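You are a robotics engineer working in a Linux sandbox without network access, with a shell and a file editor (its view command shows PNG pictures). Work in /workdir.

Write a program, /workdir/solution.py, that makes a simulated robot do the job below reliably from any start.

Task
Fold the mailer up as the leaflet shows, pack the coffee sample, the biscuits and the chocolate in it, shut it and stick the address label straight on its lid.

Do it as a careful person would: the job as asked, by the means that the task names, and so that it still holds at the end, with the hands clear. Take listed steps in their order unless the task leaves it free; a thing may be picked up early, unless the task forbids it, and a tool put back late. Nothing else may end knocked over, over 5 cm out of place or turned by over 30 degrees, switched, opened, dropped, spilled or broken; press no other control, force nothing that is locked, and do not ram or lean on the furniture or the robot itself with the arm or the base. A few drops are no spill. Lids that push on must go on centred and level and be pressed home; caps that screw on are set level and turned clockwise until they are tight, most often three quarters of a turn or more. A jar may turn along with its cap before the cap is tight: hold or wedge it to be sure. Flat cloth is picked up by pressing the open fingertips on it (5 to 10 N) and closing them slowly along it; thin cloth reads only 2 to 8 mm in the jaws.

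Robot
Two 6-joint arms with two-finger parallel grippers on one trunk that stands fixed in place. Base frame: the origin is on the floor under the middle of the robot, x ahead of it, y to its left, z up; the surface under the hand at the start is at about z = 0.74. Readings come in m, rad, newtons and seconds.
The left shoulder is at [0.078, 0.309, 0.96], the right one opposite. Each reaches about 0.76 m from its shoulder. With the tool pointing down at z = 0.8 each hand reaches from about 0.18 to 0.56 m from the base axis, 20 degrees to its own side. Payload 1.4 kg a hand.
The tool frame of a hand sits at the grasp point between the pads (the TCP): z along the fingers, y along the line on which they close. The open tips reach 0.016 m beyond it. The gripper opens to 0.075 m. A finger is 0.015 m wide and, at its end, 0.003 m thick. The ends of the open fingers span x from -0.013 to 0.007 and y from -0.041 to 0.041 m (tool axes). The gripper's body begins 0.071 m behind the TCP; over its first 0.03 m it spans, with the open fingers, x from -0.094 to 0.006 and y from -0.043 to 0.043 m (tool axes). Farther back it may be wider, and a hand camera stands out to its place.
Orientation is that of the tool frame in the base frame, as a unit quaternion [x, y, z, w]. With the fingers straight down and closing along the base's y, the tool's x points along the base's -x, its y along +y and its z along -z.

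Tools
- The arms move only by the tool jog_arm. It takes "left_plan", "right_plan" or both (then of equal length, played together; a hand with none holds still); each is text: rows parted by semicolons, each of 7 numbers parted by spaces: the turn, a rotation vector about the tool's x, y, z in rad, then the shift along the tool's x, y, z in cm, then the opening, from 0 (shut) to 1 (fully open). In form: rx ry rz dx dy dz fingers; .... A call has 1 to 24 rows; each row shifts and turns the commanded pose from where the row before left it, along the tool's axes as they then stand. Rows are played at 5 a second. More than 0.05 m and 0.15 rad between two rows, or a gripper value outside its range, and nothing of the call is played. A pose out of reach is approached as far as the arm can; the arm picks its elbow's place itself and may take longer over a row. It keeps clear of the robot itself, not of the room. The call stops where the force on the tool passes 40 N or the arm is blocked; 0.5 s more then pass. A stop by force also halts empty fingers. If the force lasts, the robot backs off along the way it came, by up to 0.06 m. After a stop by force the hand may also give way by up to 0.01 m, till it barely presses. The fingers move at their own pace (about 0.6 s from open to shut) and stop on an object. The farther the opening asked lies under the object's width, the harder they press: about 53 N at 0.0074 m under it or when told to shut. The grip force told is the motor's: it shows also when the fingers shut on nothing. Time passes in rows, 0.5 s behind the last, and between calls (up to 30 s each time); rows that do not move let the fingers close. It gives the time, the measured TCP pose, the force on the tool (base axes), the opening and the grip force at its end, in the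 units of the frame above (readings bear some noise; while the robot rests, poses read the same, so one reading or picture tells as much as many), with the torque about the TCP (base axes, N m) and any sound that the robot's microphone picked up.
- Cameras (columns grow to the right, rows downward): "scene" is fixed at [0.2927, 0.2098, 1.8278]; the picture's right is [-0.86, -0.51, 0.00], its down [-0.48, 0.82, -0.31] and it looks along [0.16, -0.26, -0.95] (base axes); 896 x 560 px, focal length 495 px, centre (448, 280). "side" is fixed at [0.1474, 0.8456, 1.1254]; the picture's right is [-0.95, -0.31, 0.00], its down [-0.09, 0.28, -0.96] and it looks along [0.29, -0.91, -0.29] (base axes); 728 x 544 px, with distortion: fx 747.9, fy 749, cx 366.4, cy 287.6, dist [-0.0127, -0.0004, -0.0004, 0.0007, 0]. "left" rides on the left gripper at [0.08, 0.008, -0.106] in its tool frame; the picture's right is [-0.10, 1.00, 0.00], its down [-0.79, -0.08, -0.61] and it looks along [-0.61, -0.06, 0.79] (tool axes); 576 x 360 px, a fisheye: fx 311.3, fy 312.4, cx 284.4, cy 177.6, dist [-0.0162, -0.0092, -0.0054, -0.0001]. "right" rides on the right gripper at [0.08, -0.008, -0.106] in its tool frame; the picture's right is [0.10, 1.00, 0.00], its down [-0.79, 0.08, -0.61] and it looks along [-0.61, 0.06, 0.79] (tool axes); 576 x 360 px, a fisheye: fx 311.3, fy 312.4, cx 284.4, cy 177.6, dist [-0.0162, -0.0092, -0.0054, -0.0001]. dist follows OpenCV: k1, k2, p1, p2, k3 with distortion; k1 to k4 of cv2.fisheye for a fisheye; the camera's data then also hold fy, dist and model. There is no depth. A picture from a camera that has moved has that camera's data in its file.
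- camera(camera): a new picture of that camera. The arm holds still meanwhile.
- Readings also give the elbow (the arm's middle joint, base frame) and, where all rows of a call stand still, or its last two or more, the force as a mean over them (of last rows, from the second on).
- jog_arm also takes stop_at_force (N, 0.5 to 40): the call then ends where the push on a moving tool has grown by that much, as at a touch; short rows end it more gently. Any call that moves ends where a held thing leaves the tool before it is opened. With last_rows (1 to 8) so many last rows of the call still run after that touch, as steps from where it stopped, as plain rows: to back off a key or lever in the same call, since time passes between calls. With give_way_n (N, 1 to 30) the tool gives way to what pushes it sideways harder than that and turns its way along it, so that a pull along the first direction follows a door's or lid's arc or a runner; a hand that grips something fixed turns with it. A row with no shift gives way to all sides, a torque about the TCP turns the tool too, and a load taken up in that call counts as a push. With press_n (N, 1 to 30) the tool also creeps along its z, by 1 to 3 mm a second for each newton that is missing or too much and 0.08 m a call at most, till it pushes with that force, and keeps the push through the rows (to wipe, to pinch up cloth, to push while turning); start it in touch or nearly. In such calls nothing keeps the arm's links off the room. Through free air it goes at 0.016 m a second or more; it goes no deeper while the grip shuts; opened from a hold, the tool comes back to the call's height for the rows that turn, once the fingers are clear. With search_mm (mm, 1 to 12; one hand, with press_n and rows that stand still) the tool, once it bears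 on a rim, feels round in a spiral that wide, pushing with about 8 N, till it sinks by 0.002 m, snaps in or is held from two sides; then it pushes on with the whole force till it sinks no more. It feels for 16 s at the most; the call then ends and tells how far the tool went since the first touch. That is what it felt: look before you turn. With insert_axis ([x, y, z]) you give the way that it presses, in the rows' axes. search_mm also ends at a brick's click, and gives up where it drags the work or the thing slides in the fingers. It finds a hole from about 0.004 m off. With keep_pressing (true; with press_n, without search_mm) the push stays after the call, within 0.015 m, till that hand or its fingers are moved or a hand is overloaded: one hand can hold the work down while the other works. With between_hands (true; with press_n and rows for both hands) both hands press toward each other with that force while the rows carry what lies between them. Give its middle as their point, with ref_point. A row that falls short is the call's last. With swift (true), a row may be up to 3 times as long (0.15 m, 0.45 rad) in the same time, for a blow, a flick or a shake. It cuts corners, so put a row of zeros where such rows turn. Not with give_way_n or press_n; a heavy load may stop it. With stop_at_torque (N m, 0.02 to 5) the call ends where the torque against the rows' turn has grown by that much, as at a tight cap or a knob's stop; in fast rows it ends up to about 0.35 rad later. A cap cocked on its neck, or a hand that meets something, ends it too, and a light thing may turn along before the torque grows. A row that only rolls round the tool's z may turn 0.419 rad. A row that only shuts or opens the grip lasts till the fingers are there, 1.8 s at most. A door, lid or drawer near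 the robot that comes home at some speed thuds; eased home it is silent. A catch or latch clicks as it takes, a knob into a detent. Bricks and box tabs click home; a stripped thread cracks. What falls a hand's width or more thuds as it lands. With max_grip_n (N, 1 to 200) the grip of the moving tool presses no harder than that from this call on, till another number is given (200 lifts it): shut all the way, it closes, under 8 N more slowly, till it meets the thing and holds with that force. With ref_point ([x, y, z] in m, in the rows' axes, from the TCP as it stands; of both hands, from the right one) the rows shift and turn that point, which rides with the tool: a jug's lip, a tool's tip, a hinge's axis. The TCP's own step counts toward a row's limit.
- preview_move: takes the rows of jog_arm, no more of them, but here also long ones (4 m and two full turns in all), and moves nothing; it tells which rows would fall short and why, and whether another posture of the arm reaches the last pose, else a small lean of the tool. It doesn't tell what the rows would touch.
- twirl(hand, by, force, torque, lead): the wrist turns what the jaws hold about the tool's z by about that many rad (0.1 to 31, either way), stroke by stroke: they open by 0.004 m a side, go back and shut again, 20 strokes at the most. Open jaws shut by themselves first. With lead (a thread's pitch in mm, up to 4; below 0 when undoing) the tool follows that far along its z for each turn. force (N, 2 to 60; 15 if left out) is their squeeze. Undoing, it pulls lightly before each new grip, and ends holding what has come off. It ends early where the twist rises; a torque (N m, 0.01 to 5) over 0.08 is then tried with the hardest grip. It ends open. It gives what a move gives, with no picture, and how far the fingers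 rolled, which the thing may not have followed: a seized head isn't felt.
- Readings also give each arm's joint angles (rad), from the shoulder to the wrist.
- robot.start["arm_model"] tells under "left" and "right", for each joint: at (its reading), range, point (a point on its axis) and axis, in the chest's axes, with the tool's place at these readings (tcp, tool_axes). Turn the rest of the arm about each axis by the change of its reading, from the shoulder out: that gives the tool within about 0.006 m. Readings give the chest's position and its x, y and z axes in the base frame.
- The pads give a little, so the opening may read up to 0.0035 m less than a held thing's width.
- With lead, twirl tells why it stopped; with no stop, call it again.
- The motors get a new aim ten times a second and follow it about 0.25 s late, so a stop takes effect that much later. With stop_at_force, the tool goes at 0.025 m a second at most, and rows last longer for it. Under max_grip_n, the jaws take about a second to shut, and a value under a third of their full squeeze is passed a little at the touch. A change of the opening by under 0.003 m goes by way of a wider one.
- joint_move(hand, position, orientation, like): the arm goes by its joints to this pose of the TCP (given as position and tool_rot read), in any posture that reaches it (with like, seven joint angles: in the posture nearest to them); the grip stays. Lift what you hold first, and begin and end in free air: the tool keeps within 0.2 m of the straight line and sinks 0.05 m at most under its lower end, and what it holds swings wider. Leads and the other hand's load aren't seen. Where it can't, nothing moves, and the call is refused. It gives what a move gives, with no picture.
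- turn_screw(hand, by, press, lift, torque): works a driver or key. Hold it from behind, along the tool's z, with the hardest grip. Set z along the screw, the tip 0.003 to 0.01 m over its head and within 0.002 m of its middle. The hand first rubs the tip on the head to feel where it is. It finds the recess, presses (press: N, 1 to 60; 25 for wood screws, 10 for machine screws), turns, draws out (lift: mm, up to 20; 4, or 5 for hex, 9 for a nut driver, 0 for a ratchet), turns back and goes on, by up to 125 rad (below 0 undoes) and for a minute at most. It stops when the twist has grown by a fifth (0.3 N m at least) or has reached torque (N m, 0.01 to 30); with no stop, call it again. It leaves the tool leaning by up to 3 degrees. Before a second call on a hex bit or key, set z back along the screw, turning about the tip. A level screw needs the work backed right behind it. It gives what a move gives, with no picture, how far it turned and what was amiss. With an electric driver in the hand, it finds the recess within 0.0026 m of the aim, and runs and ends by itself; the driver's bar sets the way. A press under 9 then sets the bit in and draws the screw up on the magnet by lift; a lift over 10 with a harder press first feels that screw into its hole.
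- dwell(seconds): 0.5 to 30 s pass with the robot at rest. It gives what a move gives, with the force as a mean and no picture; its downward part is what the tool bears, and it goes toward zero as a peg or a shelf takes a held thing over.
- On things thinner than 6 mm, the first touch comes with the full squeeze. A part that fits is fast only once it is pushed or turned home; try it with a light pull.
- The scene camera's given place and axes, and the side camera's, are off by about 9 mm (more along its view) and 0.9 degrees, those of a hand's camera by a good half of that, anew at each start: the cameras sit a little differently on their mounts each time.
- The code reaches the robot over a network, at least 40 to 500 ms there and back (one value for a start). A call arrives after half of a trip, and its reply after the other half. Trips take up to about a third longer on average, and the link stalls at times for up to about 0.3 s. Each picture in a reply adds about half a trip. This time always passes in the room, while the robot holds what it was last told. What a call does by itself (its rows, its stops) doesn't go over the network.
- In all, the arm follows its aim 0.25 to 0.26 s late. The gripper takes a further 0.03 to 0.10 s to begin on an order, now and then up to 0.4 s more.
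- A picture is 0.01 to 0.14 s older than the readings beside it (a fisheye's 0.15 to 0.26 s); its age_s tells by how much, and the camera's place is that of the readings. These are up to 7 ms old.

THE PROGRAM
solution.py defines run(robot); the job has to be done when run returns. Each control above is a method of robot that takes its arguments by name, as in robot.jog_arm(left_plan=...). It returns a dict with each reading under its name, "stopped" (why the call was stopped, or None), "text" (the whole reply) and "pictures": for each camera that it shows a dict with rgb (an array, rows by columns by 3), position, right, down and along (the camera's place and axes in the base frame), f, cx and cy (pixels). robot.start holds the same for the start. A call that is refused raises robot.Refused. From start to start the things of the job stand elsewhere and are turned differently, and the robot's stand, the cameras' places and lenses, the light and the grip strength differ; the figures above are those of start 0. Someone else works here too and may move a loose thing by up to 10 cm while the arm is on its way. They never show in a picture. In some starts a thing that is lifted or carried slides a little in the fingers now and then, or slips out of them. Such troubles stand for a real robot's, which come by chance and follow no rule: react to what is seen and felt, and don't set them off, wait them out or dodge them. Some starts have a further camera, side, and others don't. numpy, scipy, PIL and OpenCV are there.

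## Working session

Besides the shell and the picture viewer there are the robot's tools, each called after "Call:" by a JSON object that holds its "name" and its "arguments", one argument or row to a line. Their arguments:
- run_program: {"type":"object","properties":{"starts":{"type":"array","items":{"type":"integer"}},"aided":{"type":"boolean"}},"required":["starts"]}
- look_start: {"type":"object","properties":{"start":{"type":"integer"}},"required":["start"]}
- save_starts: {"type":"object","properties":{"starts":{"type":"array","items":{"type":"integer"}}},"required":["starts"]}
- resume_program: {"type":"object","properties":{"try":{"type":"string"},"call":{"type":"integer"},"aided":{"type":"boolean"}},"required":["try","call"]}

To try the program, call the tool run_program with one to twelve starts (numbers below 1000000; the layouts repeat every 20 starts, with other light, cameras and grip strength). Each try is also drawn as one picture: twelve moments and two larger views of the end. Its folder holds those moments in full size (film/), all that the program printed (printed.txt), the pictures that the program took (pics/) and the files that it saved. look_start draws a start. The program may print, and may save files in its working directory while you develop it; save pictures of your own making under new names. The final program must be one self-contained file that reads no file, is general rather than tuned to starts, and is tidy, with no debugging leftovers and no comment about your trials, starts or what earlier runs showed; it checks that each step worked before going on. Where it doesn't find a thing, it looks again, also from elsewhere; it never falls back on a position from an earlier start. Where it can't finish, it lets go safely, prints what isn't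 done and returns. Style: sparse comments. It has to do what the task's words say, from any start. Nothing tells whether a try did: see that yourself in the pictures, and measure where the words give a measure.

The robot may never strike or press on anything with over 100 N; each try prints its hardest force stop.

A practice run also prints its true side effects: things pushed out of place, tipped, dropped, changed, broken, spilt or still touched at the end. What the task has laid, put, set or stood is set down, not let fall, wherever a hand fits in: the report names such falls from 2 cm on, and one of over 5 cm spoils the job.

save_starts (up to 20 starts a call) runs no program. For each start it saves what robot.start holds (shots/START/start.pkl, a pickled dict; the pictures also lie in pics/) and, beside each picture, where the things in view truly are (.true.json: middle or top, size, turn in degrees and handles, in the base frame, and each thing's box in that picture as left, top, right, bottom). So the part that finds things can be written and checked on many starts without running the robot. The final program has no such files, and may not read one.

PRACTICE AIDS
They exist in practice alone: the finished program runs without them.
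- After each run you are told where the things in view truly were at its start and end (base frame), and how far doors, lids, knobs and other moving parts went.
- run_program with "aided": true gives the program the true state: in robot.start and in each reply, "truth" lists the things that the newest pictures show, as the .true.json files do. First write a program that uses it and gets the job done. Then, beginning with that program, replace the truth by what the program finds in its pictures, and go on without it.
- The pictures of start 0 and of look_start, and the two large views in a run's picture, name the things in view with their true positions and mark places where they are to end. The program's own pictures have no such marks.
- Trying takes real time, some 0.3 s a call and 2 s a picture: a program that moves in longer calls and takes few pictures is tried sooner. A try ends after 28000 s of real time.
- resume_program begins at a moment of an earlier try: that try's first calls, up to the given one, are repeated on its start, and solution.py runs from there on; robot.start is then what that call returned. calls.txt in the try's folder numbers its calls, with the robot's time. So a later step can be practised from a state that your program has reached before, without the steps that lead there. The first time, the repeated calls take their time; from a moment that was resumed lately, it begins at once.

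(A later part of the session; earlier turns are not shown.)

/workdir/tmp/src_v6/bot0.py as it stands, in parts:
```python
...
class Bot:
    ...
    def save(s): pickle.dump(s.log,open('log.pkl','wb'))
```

```bash
cd /workdir; sed -n '/CHECKPOINT bend_tuck/,$p' runs/087_start62/dbg.txt | head -30 | cut -c1-400; echo; sed -n '/CHECKPOINT bend_tuck/,$p' runs/087_start70/dbg.txt | head -20 | cut -c1-400; ls runs/087_start62/pics | grep png | sed -n 195,215p;  ls runs/087_start70/pics | grep png | sed -n 198,215p; cat mont.py
```

```text
[1227] CHECKPOINT bend_tuck_left t=1346 real=2232 pics=198 {'prev': 291, 'jog_': 1423, 'came': 387, 'dwel': 19} cpu 98
[1230]  see (0.344 -0.040 -0) err [ 0.6 -0.4] 0.0 955/1046 lid=-2/-1 tuck=49/49 Ltop=80/86 Linner=99/93 
[1230]  chose shut_lid 0 left lack 0.0
[1240]  see (0.343 -0.040 -0) err [ 0.4 -0.5] -0.2 500/562 Ltop=80/86 Rtop=80/88 Linner=99/93 
[1253]    probe held [-0.4  0.5] lid=37 tuck=90
[1257]    probe bent [-0.4  0.5] lid=48 tuck=125
[1261]    probe in [-0.4  0.5] lid=54 tuck=130
[1264]    probe home [-1.4  0.5] lid=41 tuck=129
[1276]  see (0.372 0.059 15) err [ 0.1 -0.5] 0.9 1120/1229 lid=23/25 tuck=47/76 back=86 Ltop=80/86 Linner=99/93 
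[1276]  chose shut_lid 1 right lack 0.2
[1288]  see (0.371 0.059 14) err [-0.2 -0.8] 0.3 353/415 tuck=47/76 Rtop=80/88 Ltop=80/86 Rinner=99/92 
[1311]    probe held [0.3 0.7] lid=83 tuck=64
[1315]    probe bent [ 5.9 -1.8] lid=82 tuck=68 front=88
[1319]    probe in [ 5.9 -1.8] lid=85 tuck=66
[1322]    probe home [ 6.9 -2. ] lid=92 tuck=34
[1334]  see (0.377 0.057 16) err [-0.3 -0.8] 0.6 1001/1059 lid=61/58 tuck=11/53 back=86 Ltop=80/86 Linner=99/94 
[1338]  see (0.377 0.057 16) err [-0.3 -0.9] 0.3 605/740 Ltop=80/86 Linner=99/94 tuck=11/53 
[1338]    card above 0.39 3416
[1340]  see (0.377 0.057 16) err [-0.3 -1. ] 0.3 680/736 lid=56/58 tuck=52/53 Ltop=80/86 Linner=99/94 
[1342] STAGE FAILED the lid is not shut (it did not take)
[1345]  see (0.377 0.057 16) err [-0.4 -0.9] 0.6 1067/1088 back=86 lid=57/58 front=86 tuck=51/53 Lwing=100/94 Rwing=94 Ltop=80/86 Linner=99/94 
[1345]  chose close 0 (0.360 -0.040 0) lack 0.0
[1349]  see (0.377 0.056 16) err [-0.4 -1.1] 0.3 686/755 Ltop=80/86 Lwing=100/94 Linner=99/94 
[1349]    card above 0.39 3487
[1351]  see (0.377 0.056 16) err [-0.3 -1.1] 0.3 689/755 lid=57/58 tuck=49/53 Ltop=80/86 Lwing=100/94 Linner=99/94 
[1353]  chose shut_lid 1 right lack 0.2
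[1365]  see (0.377 0.058 16) err [-0.4  0.3] -0.1 194/207 Lwing=100/94 Ltop=80/86 Rtop=80/87 Linner=99/94 
[1386]    probe held [ 2.2 -1. ] lid=88 tuck=53
[1390]    probe bent [ 6.8 -3.3] lid=84 tuck=70 front=91
[1394]    probe in [ 7.7 -3.6] lid=85 tuck=65

[1133] CHECKPOINT bend_tuck_left t=1092 real=1853 pics=200 {'prev': 202, 'jog_': 1182, 'came': 350, 'dwel': 20} cpu 83
[1136]  see (0.340 -0.033 1) err [ 4.5 -0.6] 0.1 764/874 lid=-2/-1 tuck=50/52 
[1136]  chose shut_lid 0 left lack 0.0
[1145]  see (0.339 -0.033 1) err [ 4.1 -0.6] -0.2 312/382 
[1156]    probe held [-4.1 -0.3] lid=44 tuck=87
[1160]    probe bent [-0.1 -0.4] lid=58 tuck=118 front=90
[1164]    probe in [ 0.9 -0.4] lid=66 tuck=123
[1167]    probe home [-1.1 -0.4] lid=75 tuck=109
[1179]  see (0.336 -0.032 1) err [3.7 0.5] 0.5 906/986 lid=43 tuck=66/72 back=86 
[1183]  see (0.336 -0.033 2) err [3.7 0.1] 0.6 637/811 tuck=66/72 
[1183]    card above 0.41 3605
[1185]  see (0.336 -0.032 2) err [3.7 0.2] 0.5 664/787 lid=41/45 tuck=71/72 
[1187]  chose shut_lid 0 left lack 1.1
[1197]  see (0.336 -0.033 2) err [ 3.8 -0.2] 0.7 170/183 
[1209]    probe held [-3.7  1.3] lid=82 tuck=66
[1213]    probe bent [1.3 2.2] lid=77 tuck=80 front=90
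[1217]    probe in [5.4 4. ] lid=80 tuck=78
[1220]    probe home [5.4 4. ] lid=91 tuck=39
[1232]  see (0.340 -0.026 -3) err [ 3.2 -0.4] 0.3 882/937 lid=55 tuck=53 back=86 
[1236]  see (0.340 -0.026 -3) err [ 3.2 -0.5] 0.3 635/719 front=86/91 
324_scene.png
325_left.png
344_scene.png
345_left.png
346_right.png
358_scene.png
359_right.png
373_scene.png
374_left.png
375_right.png
413_scene.png
414_left.png
415_right.png
436_scene.png
437_left.png
438_right.png
448_scene.png
449_left.png
450_right.png
469_scene.png
470_left.png
371_left.png
372_right.png
386_scene.png
387_left.png
388_right.png
399_scene.png
400_left.png
401_right.png
419_scene.png
420_left.png
421_right.png
446_scene.png
447_left.png
448_right.png
471_scene.png
472_left.png
473_right.png
482_scene.png
import sys,glob
from PIL import Image, ImageDraw
def mont(files,cols,w,out,crop=None):
    ims=[Image.open(f).convert('RGB') for f in files]
    if crop: ims=[i.crop(crop) for i in ims]
    h=int(w*ims[0].size[1]/ims[0].size[0])
    M=Image.new('RGB',(cols*w,-(-len(ims)//cols)*h))
    for k,(i,f) in enumerate(zip(ims,files)):
        i=i.resize((w,h),Image.LANCZOS); ImageDraw.Draw(i).text((3,3),f.split('/')[-1][:-4],fill=(255,255,0)); M.paste(i,((k%cols)*w,(k//cols)*h))
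    M.save(out)
if __name__=='__main__':
    # mont.py run cols width pattern...
    d=sorted(glob.glob('runs/*'))[-1] if sys.argv[1]=='-' else glob.glob('runs/'+sys.argv[1]+'*')[0]
    crop=None; fs=[]
    for p in sys.argv[4:]:
        if p.startswith('crop='): crop=tuple(map(int,p[5:].split(',')))
        else: fs+=sorted(glob.glob(d+'/pics/'+p+'.png'))
    mont(fs,int(sys.argv[2]),int(sys.argv[3]),'tmp/m.png',crop); print(d,len(fs))
```

```bash
cd /workdir; grep -n "MISHAP\|STAGE\|CHECKPOINT\|stopped\|STOP" runs/087_start64/dbg.txt | cut -c1-260; echo; grep -n "MISHAP\|STAGE\|CHECKPOINT\|stopped\|STOP" runs/087_start78/dbg.txt | cut -c1-260; echo; grep -n "MISHAP\|STAGE\|CHECKPOINT\|stopped\|STOP" runs/087_start135/dbg.txt | cut -c1-260 | head -40
```

```text
2:[44] CHECKPOINT cal t=51 real=75 pics=14 {'prev': 7, 'jog_': 31, 'came': 26} cpu 6
8:[91] CHECKPOINT fold_back_ear_left_left t=96 real=150 pics=27 {'prev': 16, 'jog_': 71, 'came': 45, 'dwel': 1} cpu 11
24:[221] CHECKPOINT fold_back t=225 real=358 pics=49 {'prev': 36, 'jog_': 212, 'came': 79, 'dwel': 5} cpu 20
43:[413] CHECKPOINT fold_front_left t=426 real=676 pics=81 {'prev': 74, 'jog_': 406, 'came': 132, 'dwel': 13} cpu 41
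51:[499] STOPPED stopped in row 2 (left hand): the held thing left the tool; the commanded pose is now the measured one
56:[524] CHECKPOINT fold_side_left t=529 real=874 pics=96 {'prev': 93, 'jog_': 552, 'came': 155, 'dwel': 13} cpu 48
63:[595] STOPPED stopped in row 6 (right hand): the force on the tool passed its limit at 40 N (the readings are from after the stop); the commanded pose is now the measured one
64:[595] MISHAP the right wall is not locked a move ended early: stopped in row 6 (right hand): the force on the tool passed its limit at 40 N (the readings are from after the stop); the commanded pose is now the measured one
72:[642] CHECKPOINT fold_side_right t=638 real=1090 pics=117 {'prev': 114, 'jog_': 701, 'came': 190, 'dwel': 13} cpu 59
83:[715] STOPPED stopped in row 4 (left hand): the held thing left the tool; the commanded pose is now the measured one
85:[724] MISHAP the coffee sample is not packed the coffee sample slipped out
89:[766] MISHAP the coffee sample is not packed the work does not lie still
117:[1004] CHECKPOINT pack t=928 real=1556 pics=192 {'prev': 150, 'jog_': 992, 'came': 312, 'dwel': 13} cpu 75
122:[1036] STOPPED stopped in row 18 (left hand): the held thing left the tool; the commanded pose is now the measured one
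133:[1126] CHECKPOINT bend_tuck_left t=1045 real=1796 pics=211 {'prev': 175, 'jog_': 1157, 'came': 347, 'dwel': 18} cpu 85
147:[1194] CHECKPOINT close t=1120 real=1942 pics=227 {'prev': 187, 'jog_': 1246, 'came': 372, 'dwel': 31} cpu 92
169:[1384] CHECKPOINT stick_label t=1306 real=2272 pics=247 {'prev': 220, 'jog_': 1483, 'came': 410, 'dwel': 35} cpu 108

2:[44] CHECKPOINT cal t=49 real=73 pics=14 {'prev': 6, 'jog_': 30, 'came': 27} cpu 6
9:[93] CHECKPOINT fold_back_ear_left_left t=96 real=155 pics=27 {'prev': 15, 'jog_': 75, 'came': 45, 'dwel': 2} cpu 12
26:[263] CHECKPOINT fold_back t=246 real=395 pics=52 {'prev': 40, 'jog_': 235, 'came': 83, 'dwel': 6} cpu 23
46:[456] CHECKPOINT fold_front_right t=435 real=703 pics=84 {'prev': 69, 'jog_': 432, 'came': 134, 'dwel': 14} cpu 42
83:[760] CHECKPOINT fold_side_right t=691 real=1158 pics=134 {'prev': 119, 'jog_': 713, 'came': 211, 'dwel': 14} cpu 87
91:[839] STOPPED stopped in row 2 (left hand): the held thing left the tool; the commanded pose is now the measured one
96:[864] CHECKPOINT fold_side_left t=777 real=1337 pics=149 {'prev': 133, 'jog_': 846, 'came': 236, 'dwel': 14} cpu 94
105:[923] STOPPED stopped in row 1 (left hand): the held thing left the tool; the commanded pose is now the measured one
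106:[925] STOPPED stopped in row 1 (left hand): the held thing left the tool; the commanded pose is now the measured one
108:[927] MISHAP the chocolate is not packed the left hand missed its grip
129:[1132] STOPPED stopped in row 6 (left hand): the force on the tool passed its limit at 40 N (the readings are from after the stop); the commanded pose is now the measured one
130:[1132] MISHAP the coffee sample is not packed a move ended early: stopped in row 6 (left hand): the force on the tool passed its limit at 40 N (the readings are from after the stop); the commanded pose is now the measured one
140:[1249] MISHAP the coffee sample is not packed the mailer is not seen clearly
144:[1258] STAGE FAILED the mailer is not seen clearly
148:[1264] STAGE FAILED the right hand has no room (beam)
150:[1267] STAGE FAILED the right hand has no room (beam)

2:[44] CHECKPOINT cal t=54 real=78 pics=14 {'prev': 8, 'jog_': 35, 'came': 26} cpu 6
9:[105] CHECKPOINT fold_back_ear_left_left t=112 real=171 pics=30 {'prev': 19, 'jog_': 84, 'came': 49, 'dwel': 1} cpu 12
26:[252] CHECKPOINT fold_back t=265 real=417 pics=52 {'prev': 54, 'jog_': 236, 'came': 84, 'dwel': 6} cpu 29
51:[434] CHECKPOINT fold_front_right t=500 real=820 pics=90 {'prev': 116, 'jog_': 438, 'came': 151, 'dwel': 14} cpu 79
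59:[512] STOPPED stopped in row 2 (left hand): the held thing left the tool; the commanded pose is now the measured one
91:[805] MISHAP the left wall is not locked the right hand has no room (tuck)
94:[808] MISHAP the left wall is not locked the right hand has no room (tuck)
97:[811] MISHAP the left wall is not locked the right hand has no room (tuck)
99:[814] STAGE FAILED the left wall is not locked (the right hand has no room (tuck))
113:[925] CHECKPOINT fold_side_right t=990 real=1791 pics=148 {'prev': 211, 'jog_': 1171, 'came': 260, 'dwel': 14} cpu 113
176:[1446] STAGE FAILED the left wall is not locked (it did not take)
237:[1999] STAGE FAILED the left wall is not locked (it did not take)
299:[2559] STAGE FAILED the left wall is not locked (it did not take)
```

```bash
cd /workdir; sed -n 72,117p runs/087_start64/dbg.txt | cut -c1-200 | sed 's/ {.*//'; echo; sed -n 96,142p runs/087_start78/dbg.txt | cut -c1-200| sed 's/ {.*//'; echo; sed -n 51,125p runs/087_start135/dbg.txt | cut -c1-200| sed 's/ {.*//'
```

```text
[642] CHECKPOINT fold_side_right t=638 real=1090 pics=117
[643]  chose pack 0 (0.345 -0.035 0) lack 0.1
[643]  chose take_side 0 left left (0.345 -0.035 0) lack 0.0
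[654]  see (0.393 -0.036 0) err [1.  0.7] 0.4 454/546 
[661]   gripped left 8.60
[672]  see (0.346 -0.035 -0) err [2.1 0.7] 0.2 740/848 back=86/85 
[675]  chose stow 0 coffee sample left False lack 0.0
[676]  chose stow 0 coffee sample left False lack 0.0
[676]  chose room 1 15 lack 0.2
[705]   gripped left 54.70
[709]  see (0.345 -0.036 0) err [ 1.7 -0.1] 0.4 864/932 
[715] STOPPED stopped in row 4 (left hand): the held thing left the tool; the commanded pose is now the measured one
[724]  see (0.346 -0.037 -0) err [2.1 0.1] 0.3 356/370 
[724] MISHAP the coffee sample is not packed the coffee sample slipped out
[729]  see (0.345 -0.036 0) err [1.6 0.5] 0.5 1122/1177 
[730]  chose stow 0 coffee sample left False lack 0.0
[730]  chose room 1 15 lack 0.2
[766] MISHAP the coffee sample is not packed the work does not lie still
[771]  see (0.345 -0.036 0) err [1.6 0.5] 0.5 1119/1177 
[772]  chose stow 0 coffee sample left False lack 0.0
[772]  chose room 1 15 lack 0.2
[810]   gripped left 55.70
[814]  see (0.347 -0.037 -0) err [2.9 0.1] 0.2 645/671 
[825]  see (0.347 -0.037 0) err [ 2.6 -0.7] 0.4 266/290 
[841]    laid l tip [-3.7  0.9  8.1] miss [-3.7  0.9  1.3] w 55.6 f [0. 0. 7.]
[847]  see (0.342 -0.037 0) err [ 2.4 -0.9] -0.5 615/649 
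[854]  see (0.341 -0.036 1) err [ 1.7 -0. ] -0.1 1096/1174 
[856]  chose stow 0 biscuits left False lack 0.0
[857]  chose stow 0 biscuits left False lack 0.0
[857]  chose room 0 0 lack 0.0
[883]   gripped left 51.10
[887]  see (0.341 -0.036 1) err [ 1.9 -0. ] -0.1 877/933 
[901]  see (0.343 -0.037 0) err [ 3.1 -1.7] -0.4 195/209 
[914]    laid l tip [-2.4  1.7 28.1] miss [-2.4  1.7  6.1] w 50.7 f [-1. -1.  8.]
[920]  see (0.342 -0.037 0) err [ 3.  -1.5] -0.6 532/551 
[927]  see (0.341 -0.036 1) err [ 1.7 -0.1] -0.0 1107/1172 
[928]  chose stow 0 chocolate left False lack 0.0
[929]  chose stow 0 chocolate left False lack 0.0
[929]  chose room 0 0 lack 0.0
[956]   gripped left 44.40
[960]  see (0.341 -0.036 1) err [ 2.  -0.1] -0.1 889/932 
[974]  see (0.343 -0.038 0) err [ 3.3 -2.3] -0.3 189/212 
[991]    laid l tip [-2.1 -0.9 45.6] miss [-2.1 -0.9  7.6] w 44.7 f [ 0. -1.  8.]
[997]  see (0.343 -0.037 0) err [ 3.3 -1.6] -0.5 520/560 
[1004]  see (0.341 -0.036 1) err [ 1.6 -0. ] -0.1 1113/1176 
[1004] CHECKPOINT pack t=928 real=1556 pics=192

[864] CHECKPOINT fold_side_left t=777 real=1337 pics=149
[865]  chose pack 0 (0.345 -0.035 0) lack 1.8
[865]  chose take_side 0 left left (0.345 -0.035 0) lack 0.0
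[874]  see (0.390 -0.033 1) err [2.8 0.1] 0.0 398/483 
[879]   gripped left 8.60
[893]  see (0.342 -0.035 -0) err [2.2 0.6] 0.1 701/804 back=86/83 
[896]  chose stow 2 chocolate left False lack 0.4
[897]  chose stow 0 chocolate left False lack 0.0
[897]  chose room 1 15 lack 0.2
[923] STOPPED stopped in row 1 (left hand): the held thing left the tool; the commanded pose is now the measured one
[925] STOPPED stopped in row 1 (left hand): the held thing left the tool; the commanded pose is now the measured one
[927]   gripped left 0.00
[927] MISHAP the chocolate is not packed the left hand missed its grip
[932]  see (0.342 -0.035 -0) err [2.  0.5] 0.1 923/989 
[933]  chose stow 2 chocolate left True lack 0.4
[957]  chose room 1 15 lack 0.2
[988]   gripped left 44.60
[992]  see (0.343 -0.035 -0) err [2.6 0.7] -0.2 699/744 
[1005]  see (0.342 -0.036 -0) err [ 2.2 -0.3] 0.1 212/220 
[1016]    laid l tip [-1.7  1.6 10. ] miss [-1.7  1.6  3.2] w 44.6 f [-1.  1.  7.]
[1022]  see (0.342 -0.036 -0) err [ 2.  -0.1] -0.2 555/573 
[1029]  see (0.342 -0.035 -0) err [2.1 0.6] 0.1 936/990 
[1031]  chose stow 2 biscuits left True lack 0.4
[1032]  chose stow 2 biscuits left True lack 0.4
[1056]  chose room 0 0 lack 0.0
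[1078]   gripped left 51.20
[1082]  see (0.343 -0.035 -0) err [2.5 0.6] -0.1 713/747 
[1093]  see (0.342 -0.036 -1) err [ 2.2 -0. ] -0.3 231/244 
[1110]    laid l tip [ 0.1  0.8 24.2] miss [0.1 0.8 3.2] w 51.1 f [-1.  1.  6.]
[1116]  see (0.342 -0.036 -1) err [2.1 0.1] -0.3 586/603 
[1123]  see (0.342 -0.035 -0) err [2.2 0.5] 0.2 952/992 
[1124]  chose stow 1 coffee sample left True lack 0.2
[1125]  chose stow 2 coffee sample left True lack 0.4
[1132] STOPPED stopped in row 6 (left hand): the force on the tool passed its limit at 40 N (the readings are from after the stop); the commanded pose is now the measured one
[1132] MISHAP the coffee sample is not packed a move ended early: stopped in row 6 (left hand): the force on the tool passed its limit at 40 N (the readings are from after the stop); the commanded pos
[1137]  see (0.342 -0.035 -0) err [2.2 0.6] 0.1 948/988 
[1138]  chose stow 2 coffee sample left True lack 0.4
[1154]    board dragged [-79.3  13.2   0. ]
[1180]  chose room 0 0 lack 0.0
[1209]   gripped left 54.70
[1213]  see (0.343 -0.035 -0) err [2.6 0.7] -0.1 716/747 
[1226]  see (0.213 -0.161 -39) err [-39.   15.6] -11.1 20/119 Lwing=0/6 lid=-1/67  tilt 7
[1229]  see (0.181 -0.234 36) err [-71.5 -57.6] 64.7 92/399 back=116/84 lid=40/67 Lwing=0/6 WIDE tilt 6
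[1229]  see (0.182 -0.234 36) err [-70.5 -57.2] 64.8 87/391 back=117/84 lid=40/67 Lwing=0/6 WIDE tilt 6
[1249] MISHAP the coffee sample is not packed the mailer is not seen clearly
[1255]  see (0.213 -0.172 -4) err [-28.6   0.9] 10.0 50/440 lid=-1/40 
[1258]  see (0.198 -0.163 -11) err [-43.5  10.5] 3.7 118/428 lid=-1/40 tuck=93/1 WIDE

[434] CHECKPOINT fold_front_right t=500 real=820 pics=90
[435]  chose fold_side 2 (0.381 -0.093 -0) left lack 1.8
[446]  see (0.381 -0.093 -0) err [-0.   0.1] -0.4 486/648 Rfear=90/84 
[449]   gripped right 2.20
[455]  see (0.380 -0.092 -0) err [-0.4 -0. ] -0.4 624/745 back=87/85 Louter=0 Ltop=-2 Linner=-2 Rfear=90/84 Lbear=91/76  tilt 2
[492]  see (0.391 -0.094 -6) err [-0.2 -0. ] -0.2 661/872 back=85/85 Louter=46 Ltop=45 Linner=-0/2 Rbear=94/86 Rfear=90/79 
[504]    rolled l tip [19.9 90.4 35.1] miss [ 4.9 -0.8  9.2] w 16.3 f [ 3. -6.  2.]
[507]    seat 0 l tip [18.8 88.9 16.2] miss [ 3.7 -2.3  3.3] w 18.4 f [ 0.  1. 16.]
[512] STOPPED stopped in row 2 (left hand): the held thing left the tool; the commanded pose is now the measured one
[517]    seat 0 l tip [13.1 95.2 19.6] miss [-1.9  4.   6.7] w 8.9 f [-5.  3. 26.]
[525]    seat 0 l tip [ 7.4 99.   8.3] miss [-7.7  7.8 -4.6] w 9.3 f [-3.  0. 26.]
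[538]    seat 0 l tip [ 8.9 97.4 14.8] miss [-6.1  6.2  1.9] w 8.8 f [-5.  3. 27.]
[546]    seat 0 l tip [ 7.5 99.   9. ] miss [-7.5  7.8 -3.9] w 9.4 f [-5.  2. 26.]
[561]    seat 0 l tip [ 6.9 98.1  8. ] miss [-8.2  6.9 -4.9] w 9.2 f [-0.  0. 25.]
[580]  see (0.390 -0.091 -5) err [ 0.6 -0.2] -0.7 627/738 Louter=90 Ltop=87 Linner=103/90 Rbear=94/86 Rfear=90/79 
[584]  see (0.390 -0.091 -5) err [ 0.3 -0.2] -0.6 646/756 back=85/85 Louter=90 Ltop=88 Linner=104/90 Rbear=94/86 Rfear=90/79 
[595]    rolled l tip [13.  96.  24.2] miss [-2.   4.8 -1.7] w 14.1 f [ 0. -3. -2.]
[598]    seat 0 l tip [10.5 94.1 20.2] miss [-4.5  2.9  7.3] w 8.7 f [-5.  3. 21.]
[606]    seat 0 l tip [10.9 95.1 12.6] miss [-4.2  3.9 -0.3] w 9.2 f [-3.  1. 24.]
[614]    seat 0 l tip [ 7.6 97.7 13.1] miss [-7.4  6.5  0.2] w 9.1 f [-4.  3. 29.]
[624]    seat 0 l tip [ 9.1 96.4 15.5] miss [-6.   5.2  2.6] w 8.7 f [-4.  3. 28.]
[632]    force
[632]    seat 0 l tip [ 6.6 97.9 11.9] miss [-8.4  6.7 -1. ] w 9.5 f [-6.  1. 30.]
[646]    seat 0 l tip [ 7.7 96.4  6.4] miss [-7.4  5.2 -6.5] w 9.2 f [ 0.  2. 26.]
[661]  see (0.391 -0.088 -6) err [ 0.4 -0.7] -0.2 626/734 Louter=90 Ltop=87 Linner=103/89 Rbear=94/85 Rfear=90/78 
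[665]  see (0.391 -0.088 -6) err [ 0.4 -0.6] -0.2 645/758 back=85/85 Louter=90 Ltop=88 Linner=104/89 Rbear=94/85 Rfear=90/78 
[689]    rolled l tip [13.  98.6 21.8] miss [-2.   7.4 -4.1] w 14.1 f [ 2. -5. -3.]
[692]    seat 0 l tip [ 9.6 96.7 12.8] miss [-5.5  5.5 -0.1] w 9.9 f [-3.  2. 20.]
[700]    seat 0 l tip [ 9.  96.2 11.4] miss [-6.1  5.  -1.5] w 10.6 f [-3.  2. 24.]
[708]    seat 0 l tip [ 6.4 99.1  8. ] miss [-8.7  7.9 -4.9] w 10.0 f [-2.  1. 25.]
[722]    seat 0 l tip [ 8.3 97.8 14.6] miss [-6.8  6.6  1.7] w 9.1 f [-3.  3. 26.]
[730]    seat 0 l tip [ 3.5 98.3  6.2] miss [-11.6   7.1  -6.7] w 10.0 f [-1.  0. 27.]
[743]    seat 0 l tip [ 8.6 97.7  6.7] miss [-6.4  6.5 -6.2] w 9.8 f [-0. -1. 27.]
[760]  see (0.396 -0.086 -9) err [-0.6 -0.3] 0.2 637/746 Louter=90 Ltop=87 Linner=103/88 Rbear=94/83 Rfear=90/77 
[770]  see (0.397 -0.085 -9) err [-0.  -1.1] -0.0 1059/1312 floor=1 back=85 Rfear=90/77 Rbear=94/83 
[770]  chose take_side 0 left left (0.381 -0.093 -0) lack 0.0
[780]  see (0.397 -0.085 -9) err [ 0.5 -0.5] -0.2 426/566 Linner=103/88 
[788]   gripped left 8.80
[803]  see (0.380 -0.094 -0) err [1.3 0.2] -0.5 745/940 floor=1 back=85/84 Linner=103/89 
[805]   plan approach take_side right lack 22.6 tuck choice 1
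[805] MISHAP the left wall is not locked the right hand has no room (tuck)
[808]  see (0.380 -0.094 -0) err [0.8 0.1] -0.3 1043/1266 Louter=91 Ltop=89 Linner=102 floor=1 back=85 Rfear=90/77 Rbear=94/83 
[808]   plan approach take_side right lack 22.1 tuck choice 1
[808] MISHAP the left wall is not locked the right hand has no room (tuck)
[811]  see (0.380 -0.094 -0) err [0.8 0.4] -0.3 1040/1275 Louter=91 Ltop=90 Linner=100 floor=1 back=85 Rfear=90/77 Rbear=94/83 
[811]   plan approach take_side right lack 22.2 tuck choice 1
[811] MISHAP the left wall is not locked the right hand has no room (tuck)
[814]  see (0.380 -0.094 -0) err [0.9 0.6] -0.3 1044/1279 Louter=91 Ltop=91 Linner=99 floor=1 back=85 Rfear=90/77 Rbear=94/83 
[814] STAGE FAILED the left wall is not locked (the right hand has no room (tuck))
[817]  see (0.380 -0.095 0) err [ 1.1 -0.4] -0.1 1129/1307 back=86 lid=8 front=89 Louter=90 Ltop=91 Linner=99 Router=-0/0 Rtop=-0/-0 Rinner=0/-0 tuck=-1/1 Lbear=85 Rbear=81/83 Rfear=90/77 
[817]  chose fold_side 5 (0.365 -0.035 9) right lack 2.5
[824]  see (0.380 -0.095 0) err [ 1.2 -0.2] 0.0 437/520 Linner=99/89 
[830]   gripped left 8.90
[843]  see (0.365 -0.036 9) err [ 1.4 -1.6] -0.1 704/809 back=86/84 Router=-0 Rtop=-1 Rinner=-0 Linner=99/90 
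[880]  see (0.364 -0.036 10) err [ 0.2 -2.2] 0.4 525/678 back=85/84 Router=47 Rtop=43/43 Rinner=0/2 Linner=99/90 
[891]    rolled r tip [ 16.1 -86.6  28.6] miss [0.8 4.6 2.3] w 14.9 f [1. 5. 1.]
[894]    seat 0 r tip [ 15.3 -85.4  18.3] miss [0.  5.8 5. ] w 14.1 f [-4. -1. 24.]
[902]    force
[902]    seat 0 r tip [ 10.5 -88.7  16.6] miss [-4.8  2.5  3.4] w 8.7 f [-10.  -4.  32.]
[905] TEXT heard: click, click
[915]  see (0.365 -0.033 9) err [-0.8 -0.9] -0.8 683/798 Router=89 Rtop=83 Rinner=101/97 Linner=99/90 
[925]  see (0.366 -0.034 10) err [ 0.1 -0.3] -0.3 1075/1169 back=86 front=85 lid=8 
[925] CHECKPOINT fold_side_right t=990 real=1791 pics=148
[926]  chose fold_side 0 (0.390 -0.035 0) left lack 0.0
[937]  see (0.366 -0.033 10) err [0.1 0. ] -0.4 472/522 
[948]   gripped right 8.80
[962]  see (0.387 -0.034 1) err [ 0.7 -1.1] -0.5 655/730 back=85/84 Louter=90 Ltop=91 Linner=99/90 
[972]    rolled l tip [15.1 95.6 23.4] miss [-0.2  4.4 -2.9] w 13.6 f [ 4. -5. -3.]
[975]    seat 0 l tip [12.3 93.8 19.6] miss [-3.   2.6  6.4] w 8.7 f [-4.  2. 23.]
[983]    seat 0 l tip [12.1 94.3 16.8] miss [-3.2  3.1  3.6] w 9.1 f [-7.  1. 26.]
[991]    seat 0 l tip [ 9.7 96.2  8.3] miss [-5.6  5.  -4.9] w 9.7 f [-2.  1. 25.]
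[1001]    force
[1001]    seat 0 l tip [ 8.  95.4 15.4] miss [-7.3  4.2  2.2] w 8.8 f [-5.  2. 30.]
[1009]    force
[1009]    seat 0 l tip [ 5.6 95.6 13.4] miss [-9.6  4.4  0.1] w 9.0 f [-5.  3. 30.]
```

```bash
cd /workdir; ls runs/087_start62/pics | grep "^12[3-7].*png" | tr '\n' ' '; echo; ls runs/087_start70/pics | grep "^11[3-8].*png"| tr '\n' ' '; ls runs/087_start62/pics | grep png | sort -n | tail -3; ls runs/087_start62 | head -20
```

```text
1232_scene.png 1233_left.png 1263_scene.png 1264_left.png 1265_right.png 1274_scene.png 1275_left.png 
1146_scene.png 1147_left.png 1167_scene.png 1168_left.png 1169_right.png 1177_scene.png 1178_left.png 1189_scene.png 1653_left.png
1654_scene.png
1655_left.png
calls.txt
ck_bend_tuck_left.pkl
ck_cal.pkl
ck_fold_back.pkl
ck_fold_back_ear_left_left.pkl
ck_fold_front_left.pkl
ck_fold_side_left.pkl
ck_fold_side_right.pkl
ck_pack.pkl
dbg.txt
film
film.png
obs_0067.pkl
obs_0078.pkl
obs_0095.pkl
obs_0112.pkl
obs_0135.pkl
obs_0154.pkl
obs_0165.pkl
obs_0187.pkl
```

```bash
cd /workdir; ls runs/087_start62/pics | grep png | sort -n | awk -F_ '$1>1200 && $1<1290' | tr '\n' ' '; ls runs/087_start70/pics | grep png | sort -n | awk -F_ '$1>1110 && $1<1200' | tr '\n' ' '; echo; grep -n "def probe" -A16 src/devh.py; python3 mont.py 087_start62 3 600 1232_scene 1233_left 1263_scene 1264_left 1265_right 1275_left; cp tmp/m.png tmp/m62.png;  python3 mont.py 087_start70 3 600 1146_scene 1147_left 1167_scene 1168_left 1169_right 1178_left
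```

```text
1211_scene.png 1212_left.png 1213_right.png 1232_scene.png 1233_left.png 1263_scene.png 1264_left.png 1265_right.png 1274_scene.png 1275_left.png 1288_scene.png 1114_scene.png 1115_left.png 1116_right.png 1126_scene.png 1127_left.png 1128_right.png 1146_scene.png 1147_left.png 1167_scene.png 1168_left.png 1169_right.png 1177_scene.png 1178_left.png 1189_scene.png 1193_scene.png 1197_scene.png 
36:def probe(job, label, *keys, eyes=(None, "left", "right")):
37-    if job.rig.robot and not FAKE:
38-        Link.label = Link.truth.get("address label"); Link.truth = {}
39-        for e in eyes: job.rig.call("camera", camera=e or "scene")
40-        if label.startswith("label"):
41-            t = Link.truth.get("address label") or Link.label
42-            return t and note("   probe", label, apply(inv(job.label) @ job.off, t["centre"]) * 1e3, "yaw", wrap(t["yaw"] + 90 + heading(job.off[:3, 0]) - heading(job.label[:3, 0])), "tilt", t["tilt"], t["foot_top_z"])
43-        A = {PART[n[7:]]: t["now"] for n, t in Link.truth.items() if "now" in t}; F = true_frame()
44-        note("   probe", label, "" if F is None else (inv(job.frame) @ job.off @ F)[:2, 3] * 1e3, *[f"{short(k)}={A[k]:.0f}" for k in keys if k in A])
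45-def trace(t, tilt, lack, names):
46-    if TRACE: note("     key", t.at * 1e3, "tilt", tilt, {n: round(float(l) * 1e3, 1) for n, l in zip(names, lack) if l > 0.0005})
47-PART = {"front wall": "front", "back wall": "back", "lid": "lid", "tuck flap": "tuck"}
48-for _s in SIDES: PART.update({f"{_s} outer wall": f"{_s} outer", f"{_s} wall top": f"{_s} top", f"{_s} inner wall": f"{_s} inner", f"{_s} lid wing": f"{_s} wing", f"{_s} front ear": f"{_s} front ear", f"{_s} back ear": f"{_s} back ear"})
49-def short(k): return "".join(w[0].upper() if w in SIDES else w[0] if w in ("front", "back") and " " in k else w[:5] for w in k.split())
50-def true_frame():
51-    m = Link.truth.get("mailer"); return m and on_table(*m["centre"][:2], m["yaw"] + 90)
52-def keep(job, name):
runs/087_start62 6
runs/087_start70 6
```

View /workdir/tmp/m62.png

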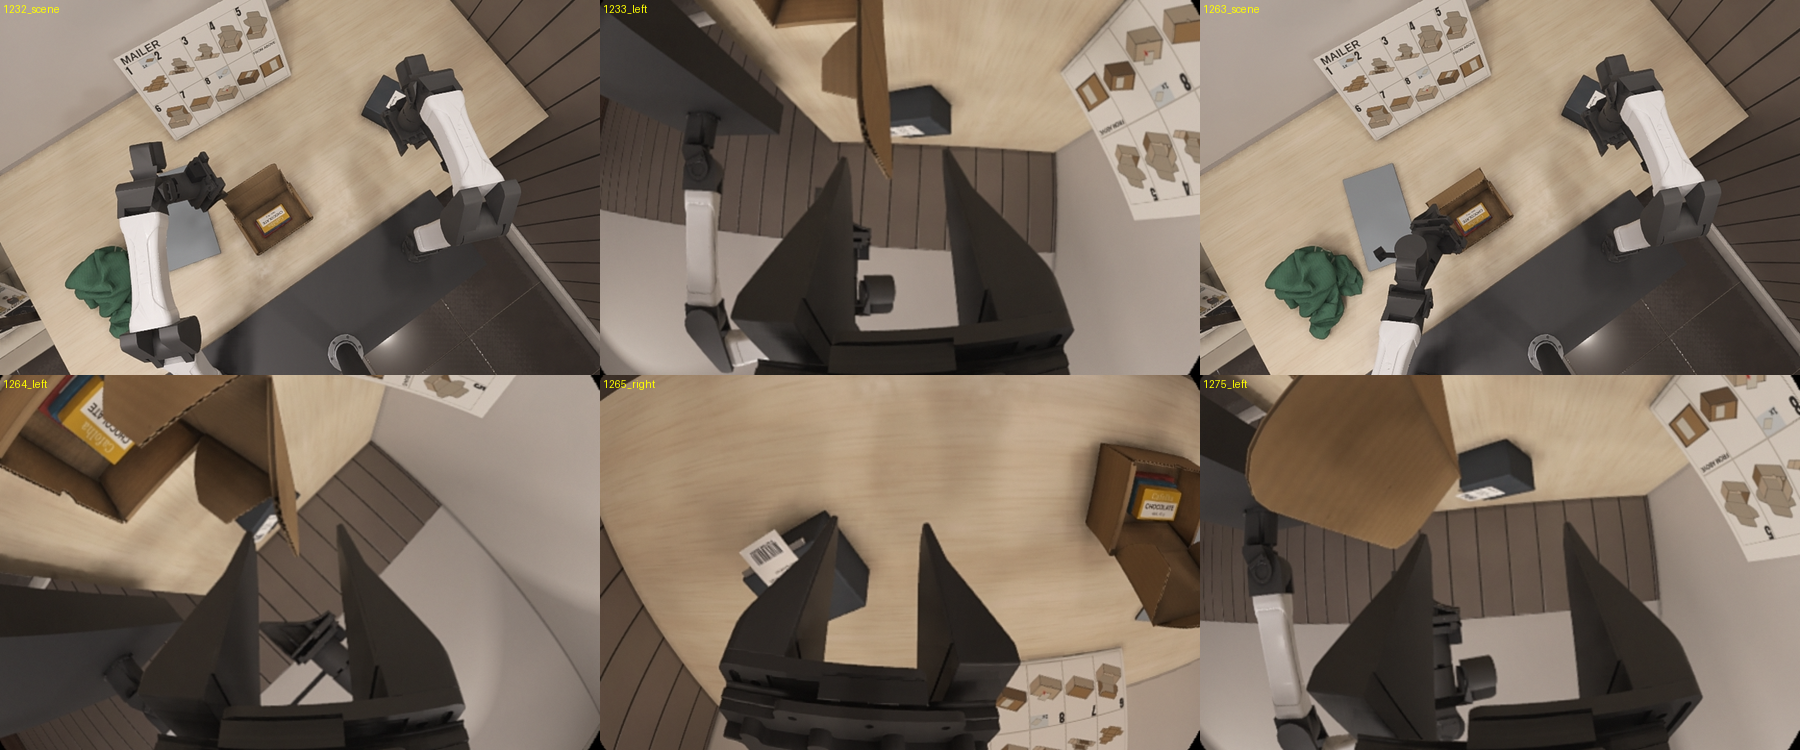

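View /workdir/tmp/m.png

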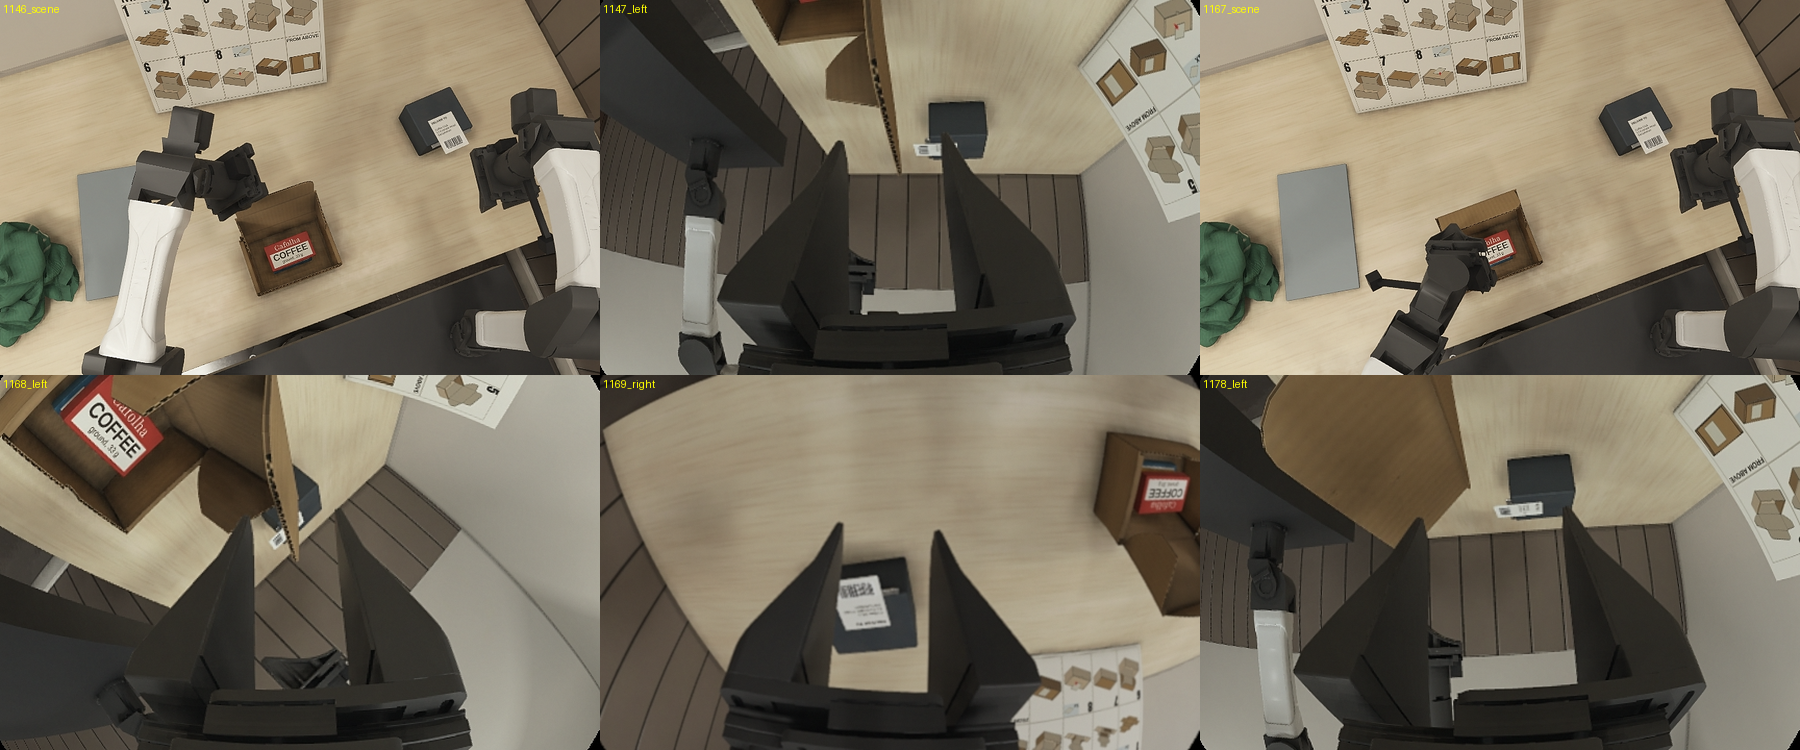

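```bash
cd /workdir; ls runs/087_start62/pics | grep png | sort -n | awk -F_ '$1>1280 && $1<1330' | tr '\n' ' '; ls runs/087_start70/pics | grep png | sort -n | awk -F_ '$1>1180 && $1<1230' | tr '\n' ' '; python3 mont.py 087_start62 4 450 crop=280,180,580,440 1288_scene 1292_scene 1296_scene 1299_scene; cp tmp/m.png tmp/m62.png;  python3 mont.py 087_start70 4 450 crop=280,220,580,480 1189_scene 1193_scene 1197_scene 1200_scene; python3 -c "
from PIL import Image
a,b=Image.open('tmp/m62.png'),Image.open('tmp/m.png')
M=Image.new('RGB',(a.size[0],a.size[1]+b.size[1]));M.paste(a,(0,0));M.paste(b,(0,a.size[1]));M.save('tmp/m.png')"
```

```text
1288_scene.png 1292_scene.png 1296_scene.png 1299_scene.png 1309_scene.png 1310_left.png 1311_right.png 1322_scene.png 1323_right.png 1189_scene.png 1193_scene.png 1197_scene.png 1200_scene.png 1210_scene.png 1211_left.png 1212_right.png 1215_scene.png 1216_left.png 1217_scene.png 1218_left.png 1229_scene.png runs/087_start62 4
runs/087_start70 4
```

View /workdir/tmp/m.png

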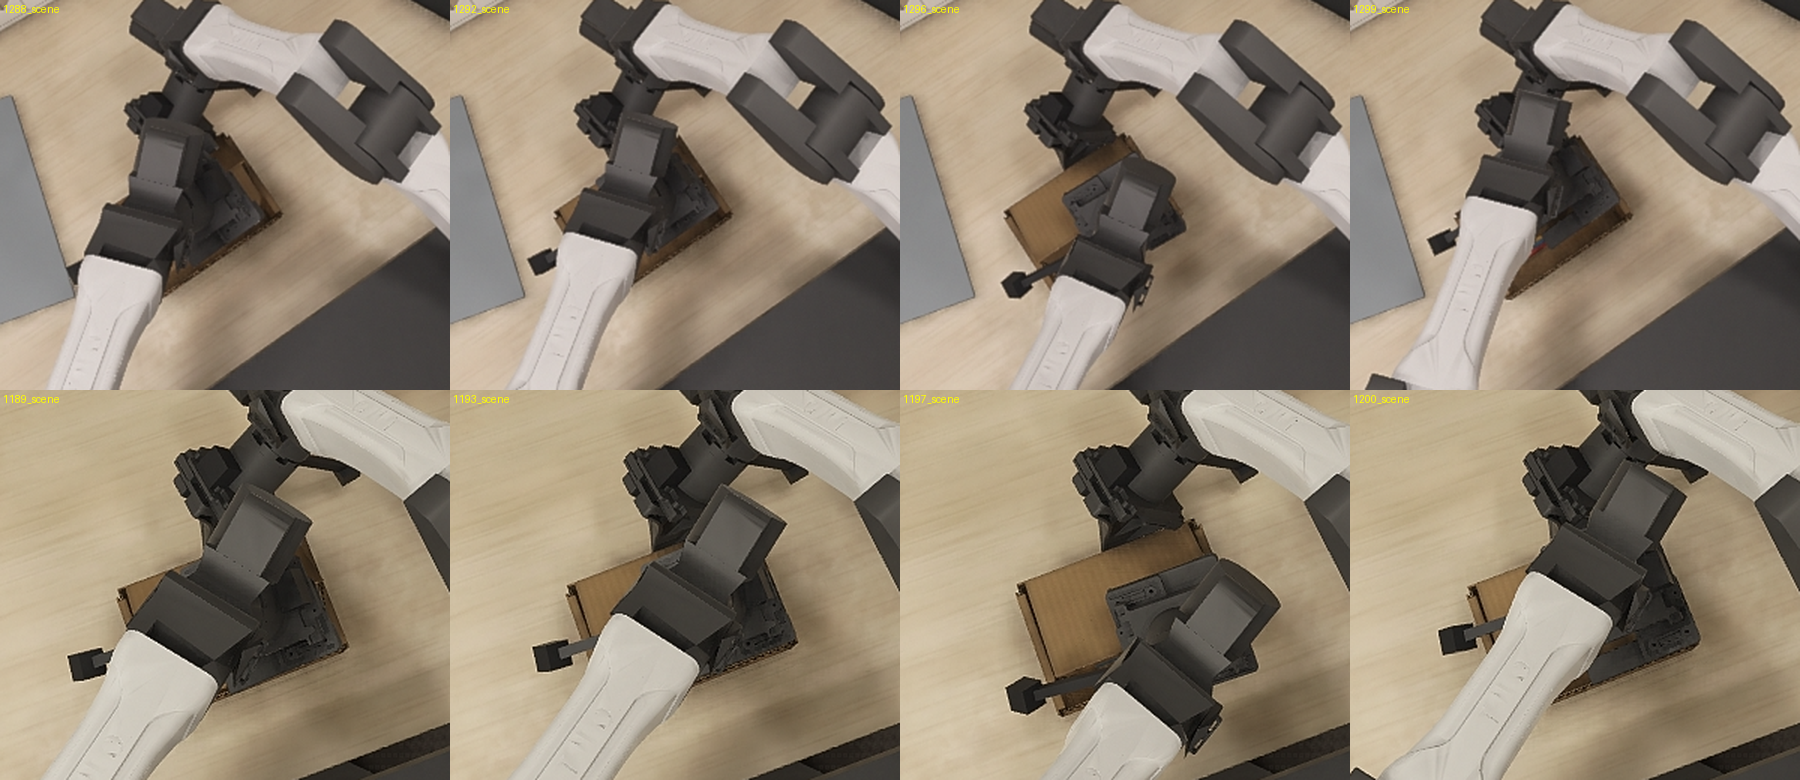

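```bash
cd /workdir; sed -n 1280,1300p runs/087_start62/calls.txt | cut -c1-250; cat src/devh.py | head -36; ls src; cat src/x2.py
```

```text
1280 1414.9 s jog_arm
1281 1415.2 s preview_move
1282 1416.2 s jog_arm
1283 1416.4 s preview_move
1284 1417.4 s jog_arm
1285 1417.7 s preview_move
1286 1418.7 s jog_arm
1287 1419.0 s camera
1288 1419.5 s camera
1289 1420.2 s preview_move
1290 1421.2 s jog_arm
1291 1421.5 s preview_move
1292 1422.5 s jog_arm
1293 1422.9 s preview_move
1294 1423.9 s jog_arm
1295 1424.2 s preview_move
1296 1425.1 s jog_arm
1297 1425.4 s preview_move
1298 1426.4 s jog_arm
1299 1426.9 s preview_move
1300 1431.0 s jog_arm


import pickle, glob, os, sys, time, traceback
np.set_printoptions(suppress=True, linewidth=220, precision=1)
_dbg = open("dbg.txt", "w"); _t0 = time.time()
VERBOSE = bool(os.environ.get("V")); FAKE = False; TRACE = os.environ.get("V") == "2"
def note(*a):
    print(f"[{Link.n}]", *[("%.2f" % x if isinstance(x, float) else x) for x in a], file=_dbg, flush=True)
def show(option):
    return " ".join("(%.3f %.3f %.0f)" % (*o[:2, 3], heading(o[:3, 0])) if isinstance(o, np.ndarray) else str(o) for o in option)
class Link:
    until = 2700; n = 0; truth = {}; last = None; pics = 0; real = {}
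    def __init__(s, robot): s.r = robot; s.start = robot.start; s.Refused = robot.Refused
    def __getattr__(s, name):
        if name.startswith("__"): raise AttributeError(name)
        def call(**kw):
            t0 = time.time(); r = getattr(s.r, name)(**kw); Link.n += 1; Link.real[name] = Link.real.get(name, 0) + time.time() - t0
            if name == "preview_move":
                if "every row is in reach" not in r["text"]: note("PREVIEW", r["text"][:200].replace("\n", " | "))
                return r
            if name == "camera":
                Link.pics += 1; Link.truth.update({x["name"]: x for x in r.get("truth") or []}); return r
            Link.last = r; Link.truth = {}
            if r["time_s"] > Link.until: raise TimeoutError("stage too long")
            big = {h[0]: np.round(r[h + "_force"]) for h in HANDS if np.linalg.norm(r.get(h + "_force", 0)) > 30}
            if big: note("   force", big, sys._getframe(3).f_code.co_name)
            if r.get("stopped"): note("STOPPED", r["stopped"][:200])
            for l in r["text"].split("\n"):
                if l.split(":")[0] not in KNOWN and not l.startswith(("left", "right", "chest", "stopped")): note("TEXT", l[:160])
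            return r
        return call
KNOWN = {"time_s", "", "stops so far"}
def st(arm, F, label=""):
    if sys._getframe(1).f_locals["self"].rig.robot and not FAKE:
        note("  ", label, arm.name[0], "tip", (apply(inv(F), arm.tip) * 1e3).round(1), "miss", (inv(F)[:3, :3] @ (arm.tip - apply(arm.goal, TIP)) * 1e3).round(1), "w %.1f" % (arm.width * 1e3), "f", arm.force.round())
def probe(job, label, *keys, eyes=(None, "left", "right")):
MODULES
bot0.py
calib.py
core.py
devh.py
fold.py
head.txt
job.py
label.py
lid.py
model.py
pack.py
rig.py
see.py
space.py
track.py
x0.py
x1.py
x2.py
x3.py
x4.py
x5.py
def main(robot):
    job = begin(robot); job.survey([job.rig.look(eye) for eye in (None, *job.rig.arms.values())])
    job.fold_up(); job.fill(); job.shut_and_label()
```

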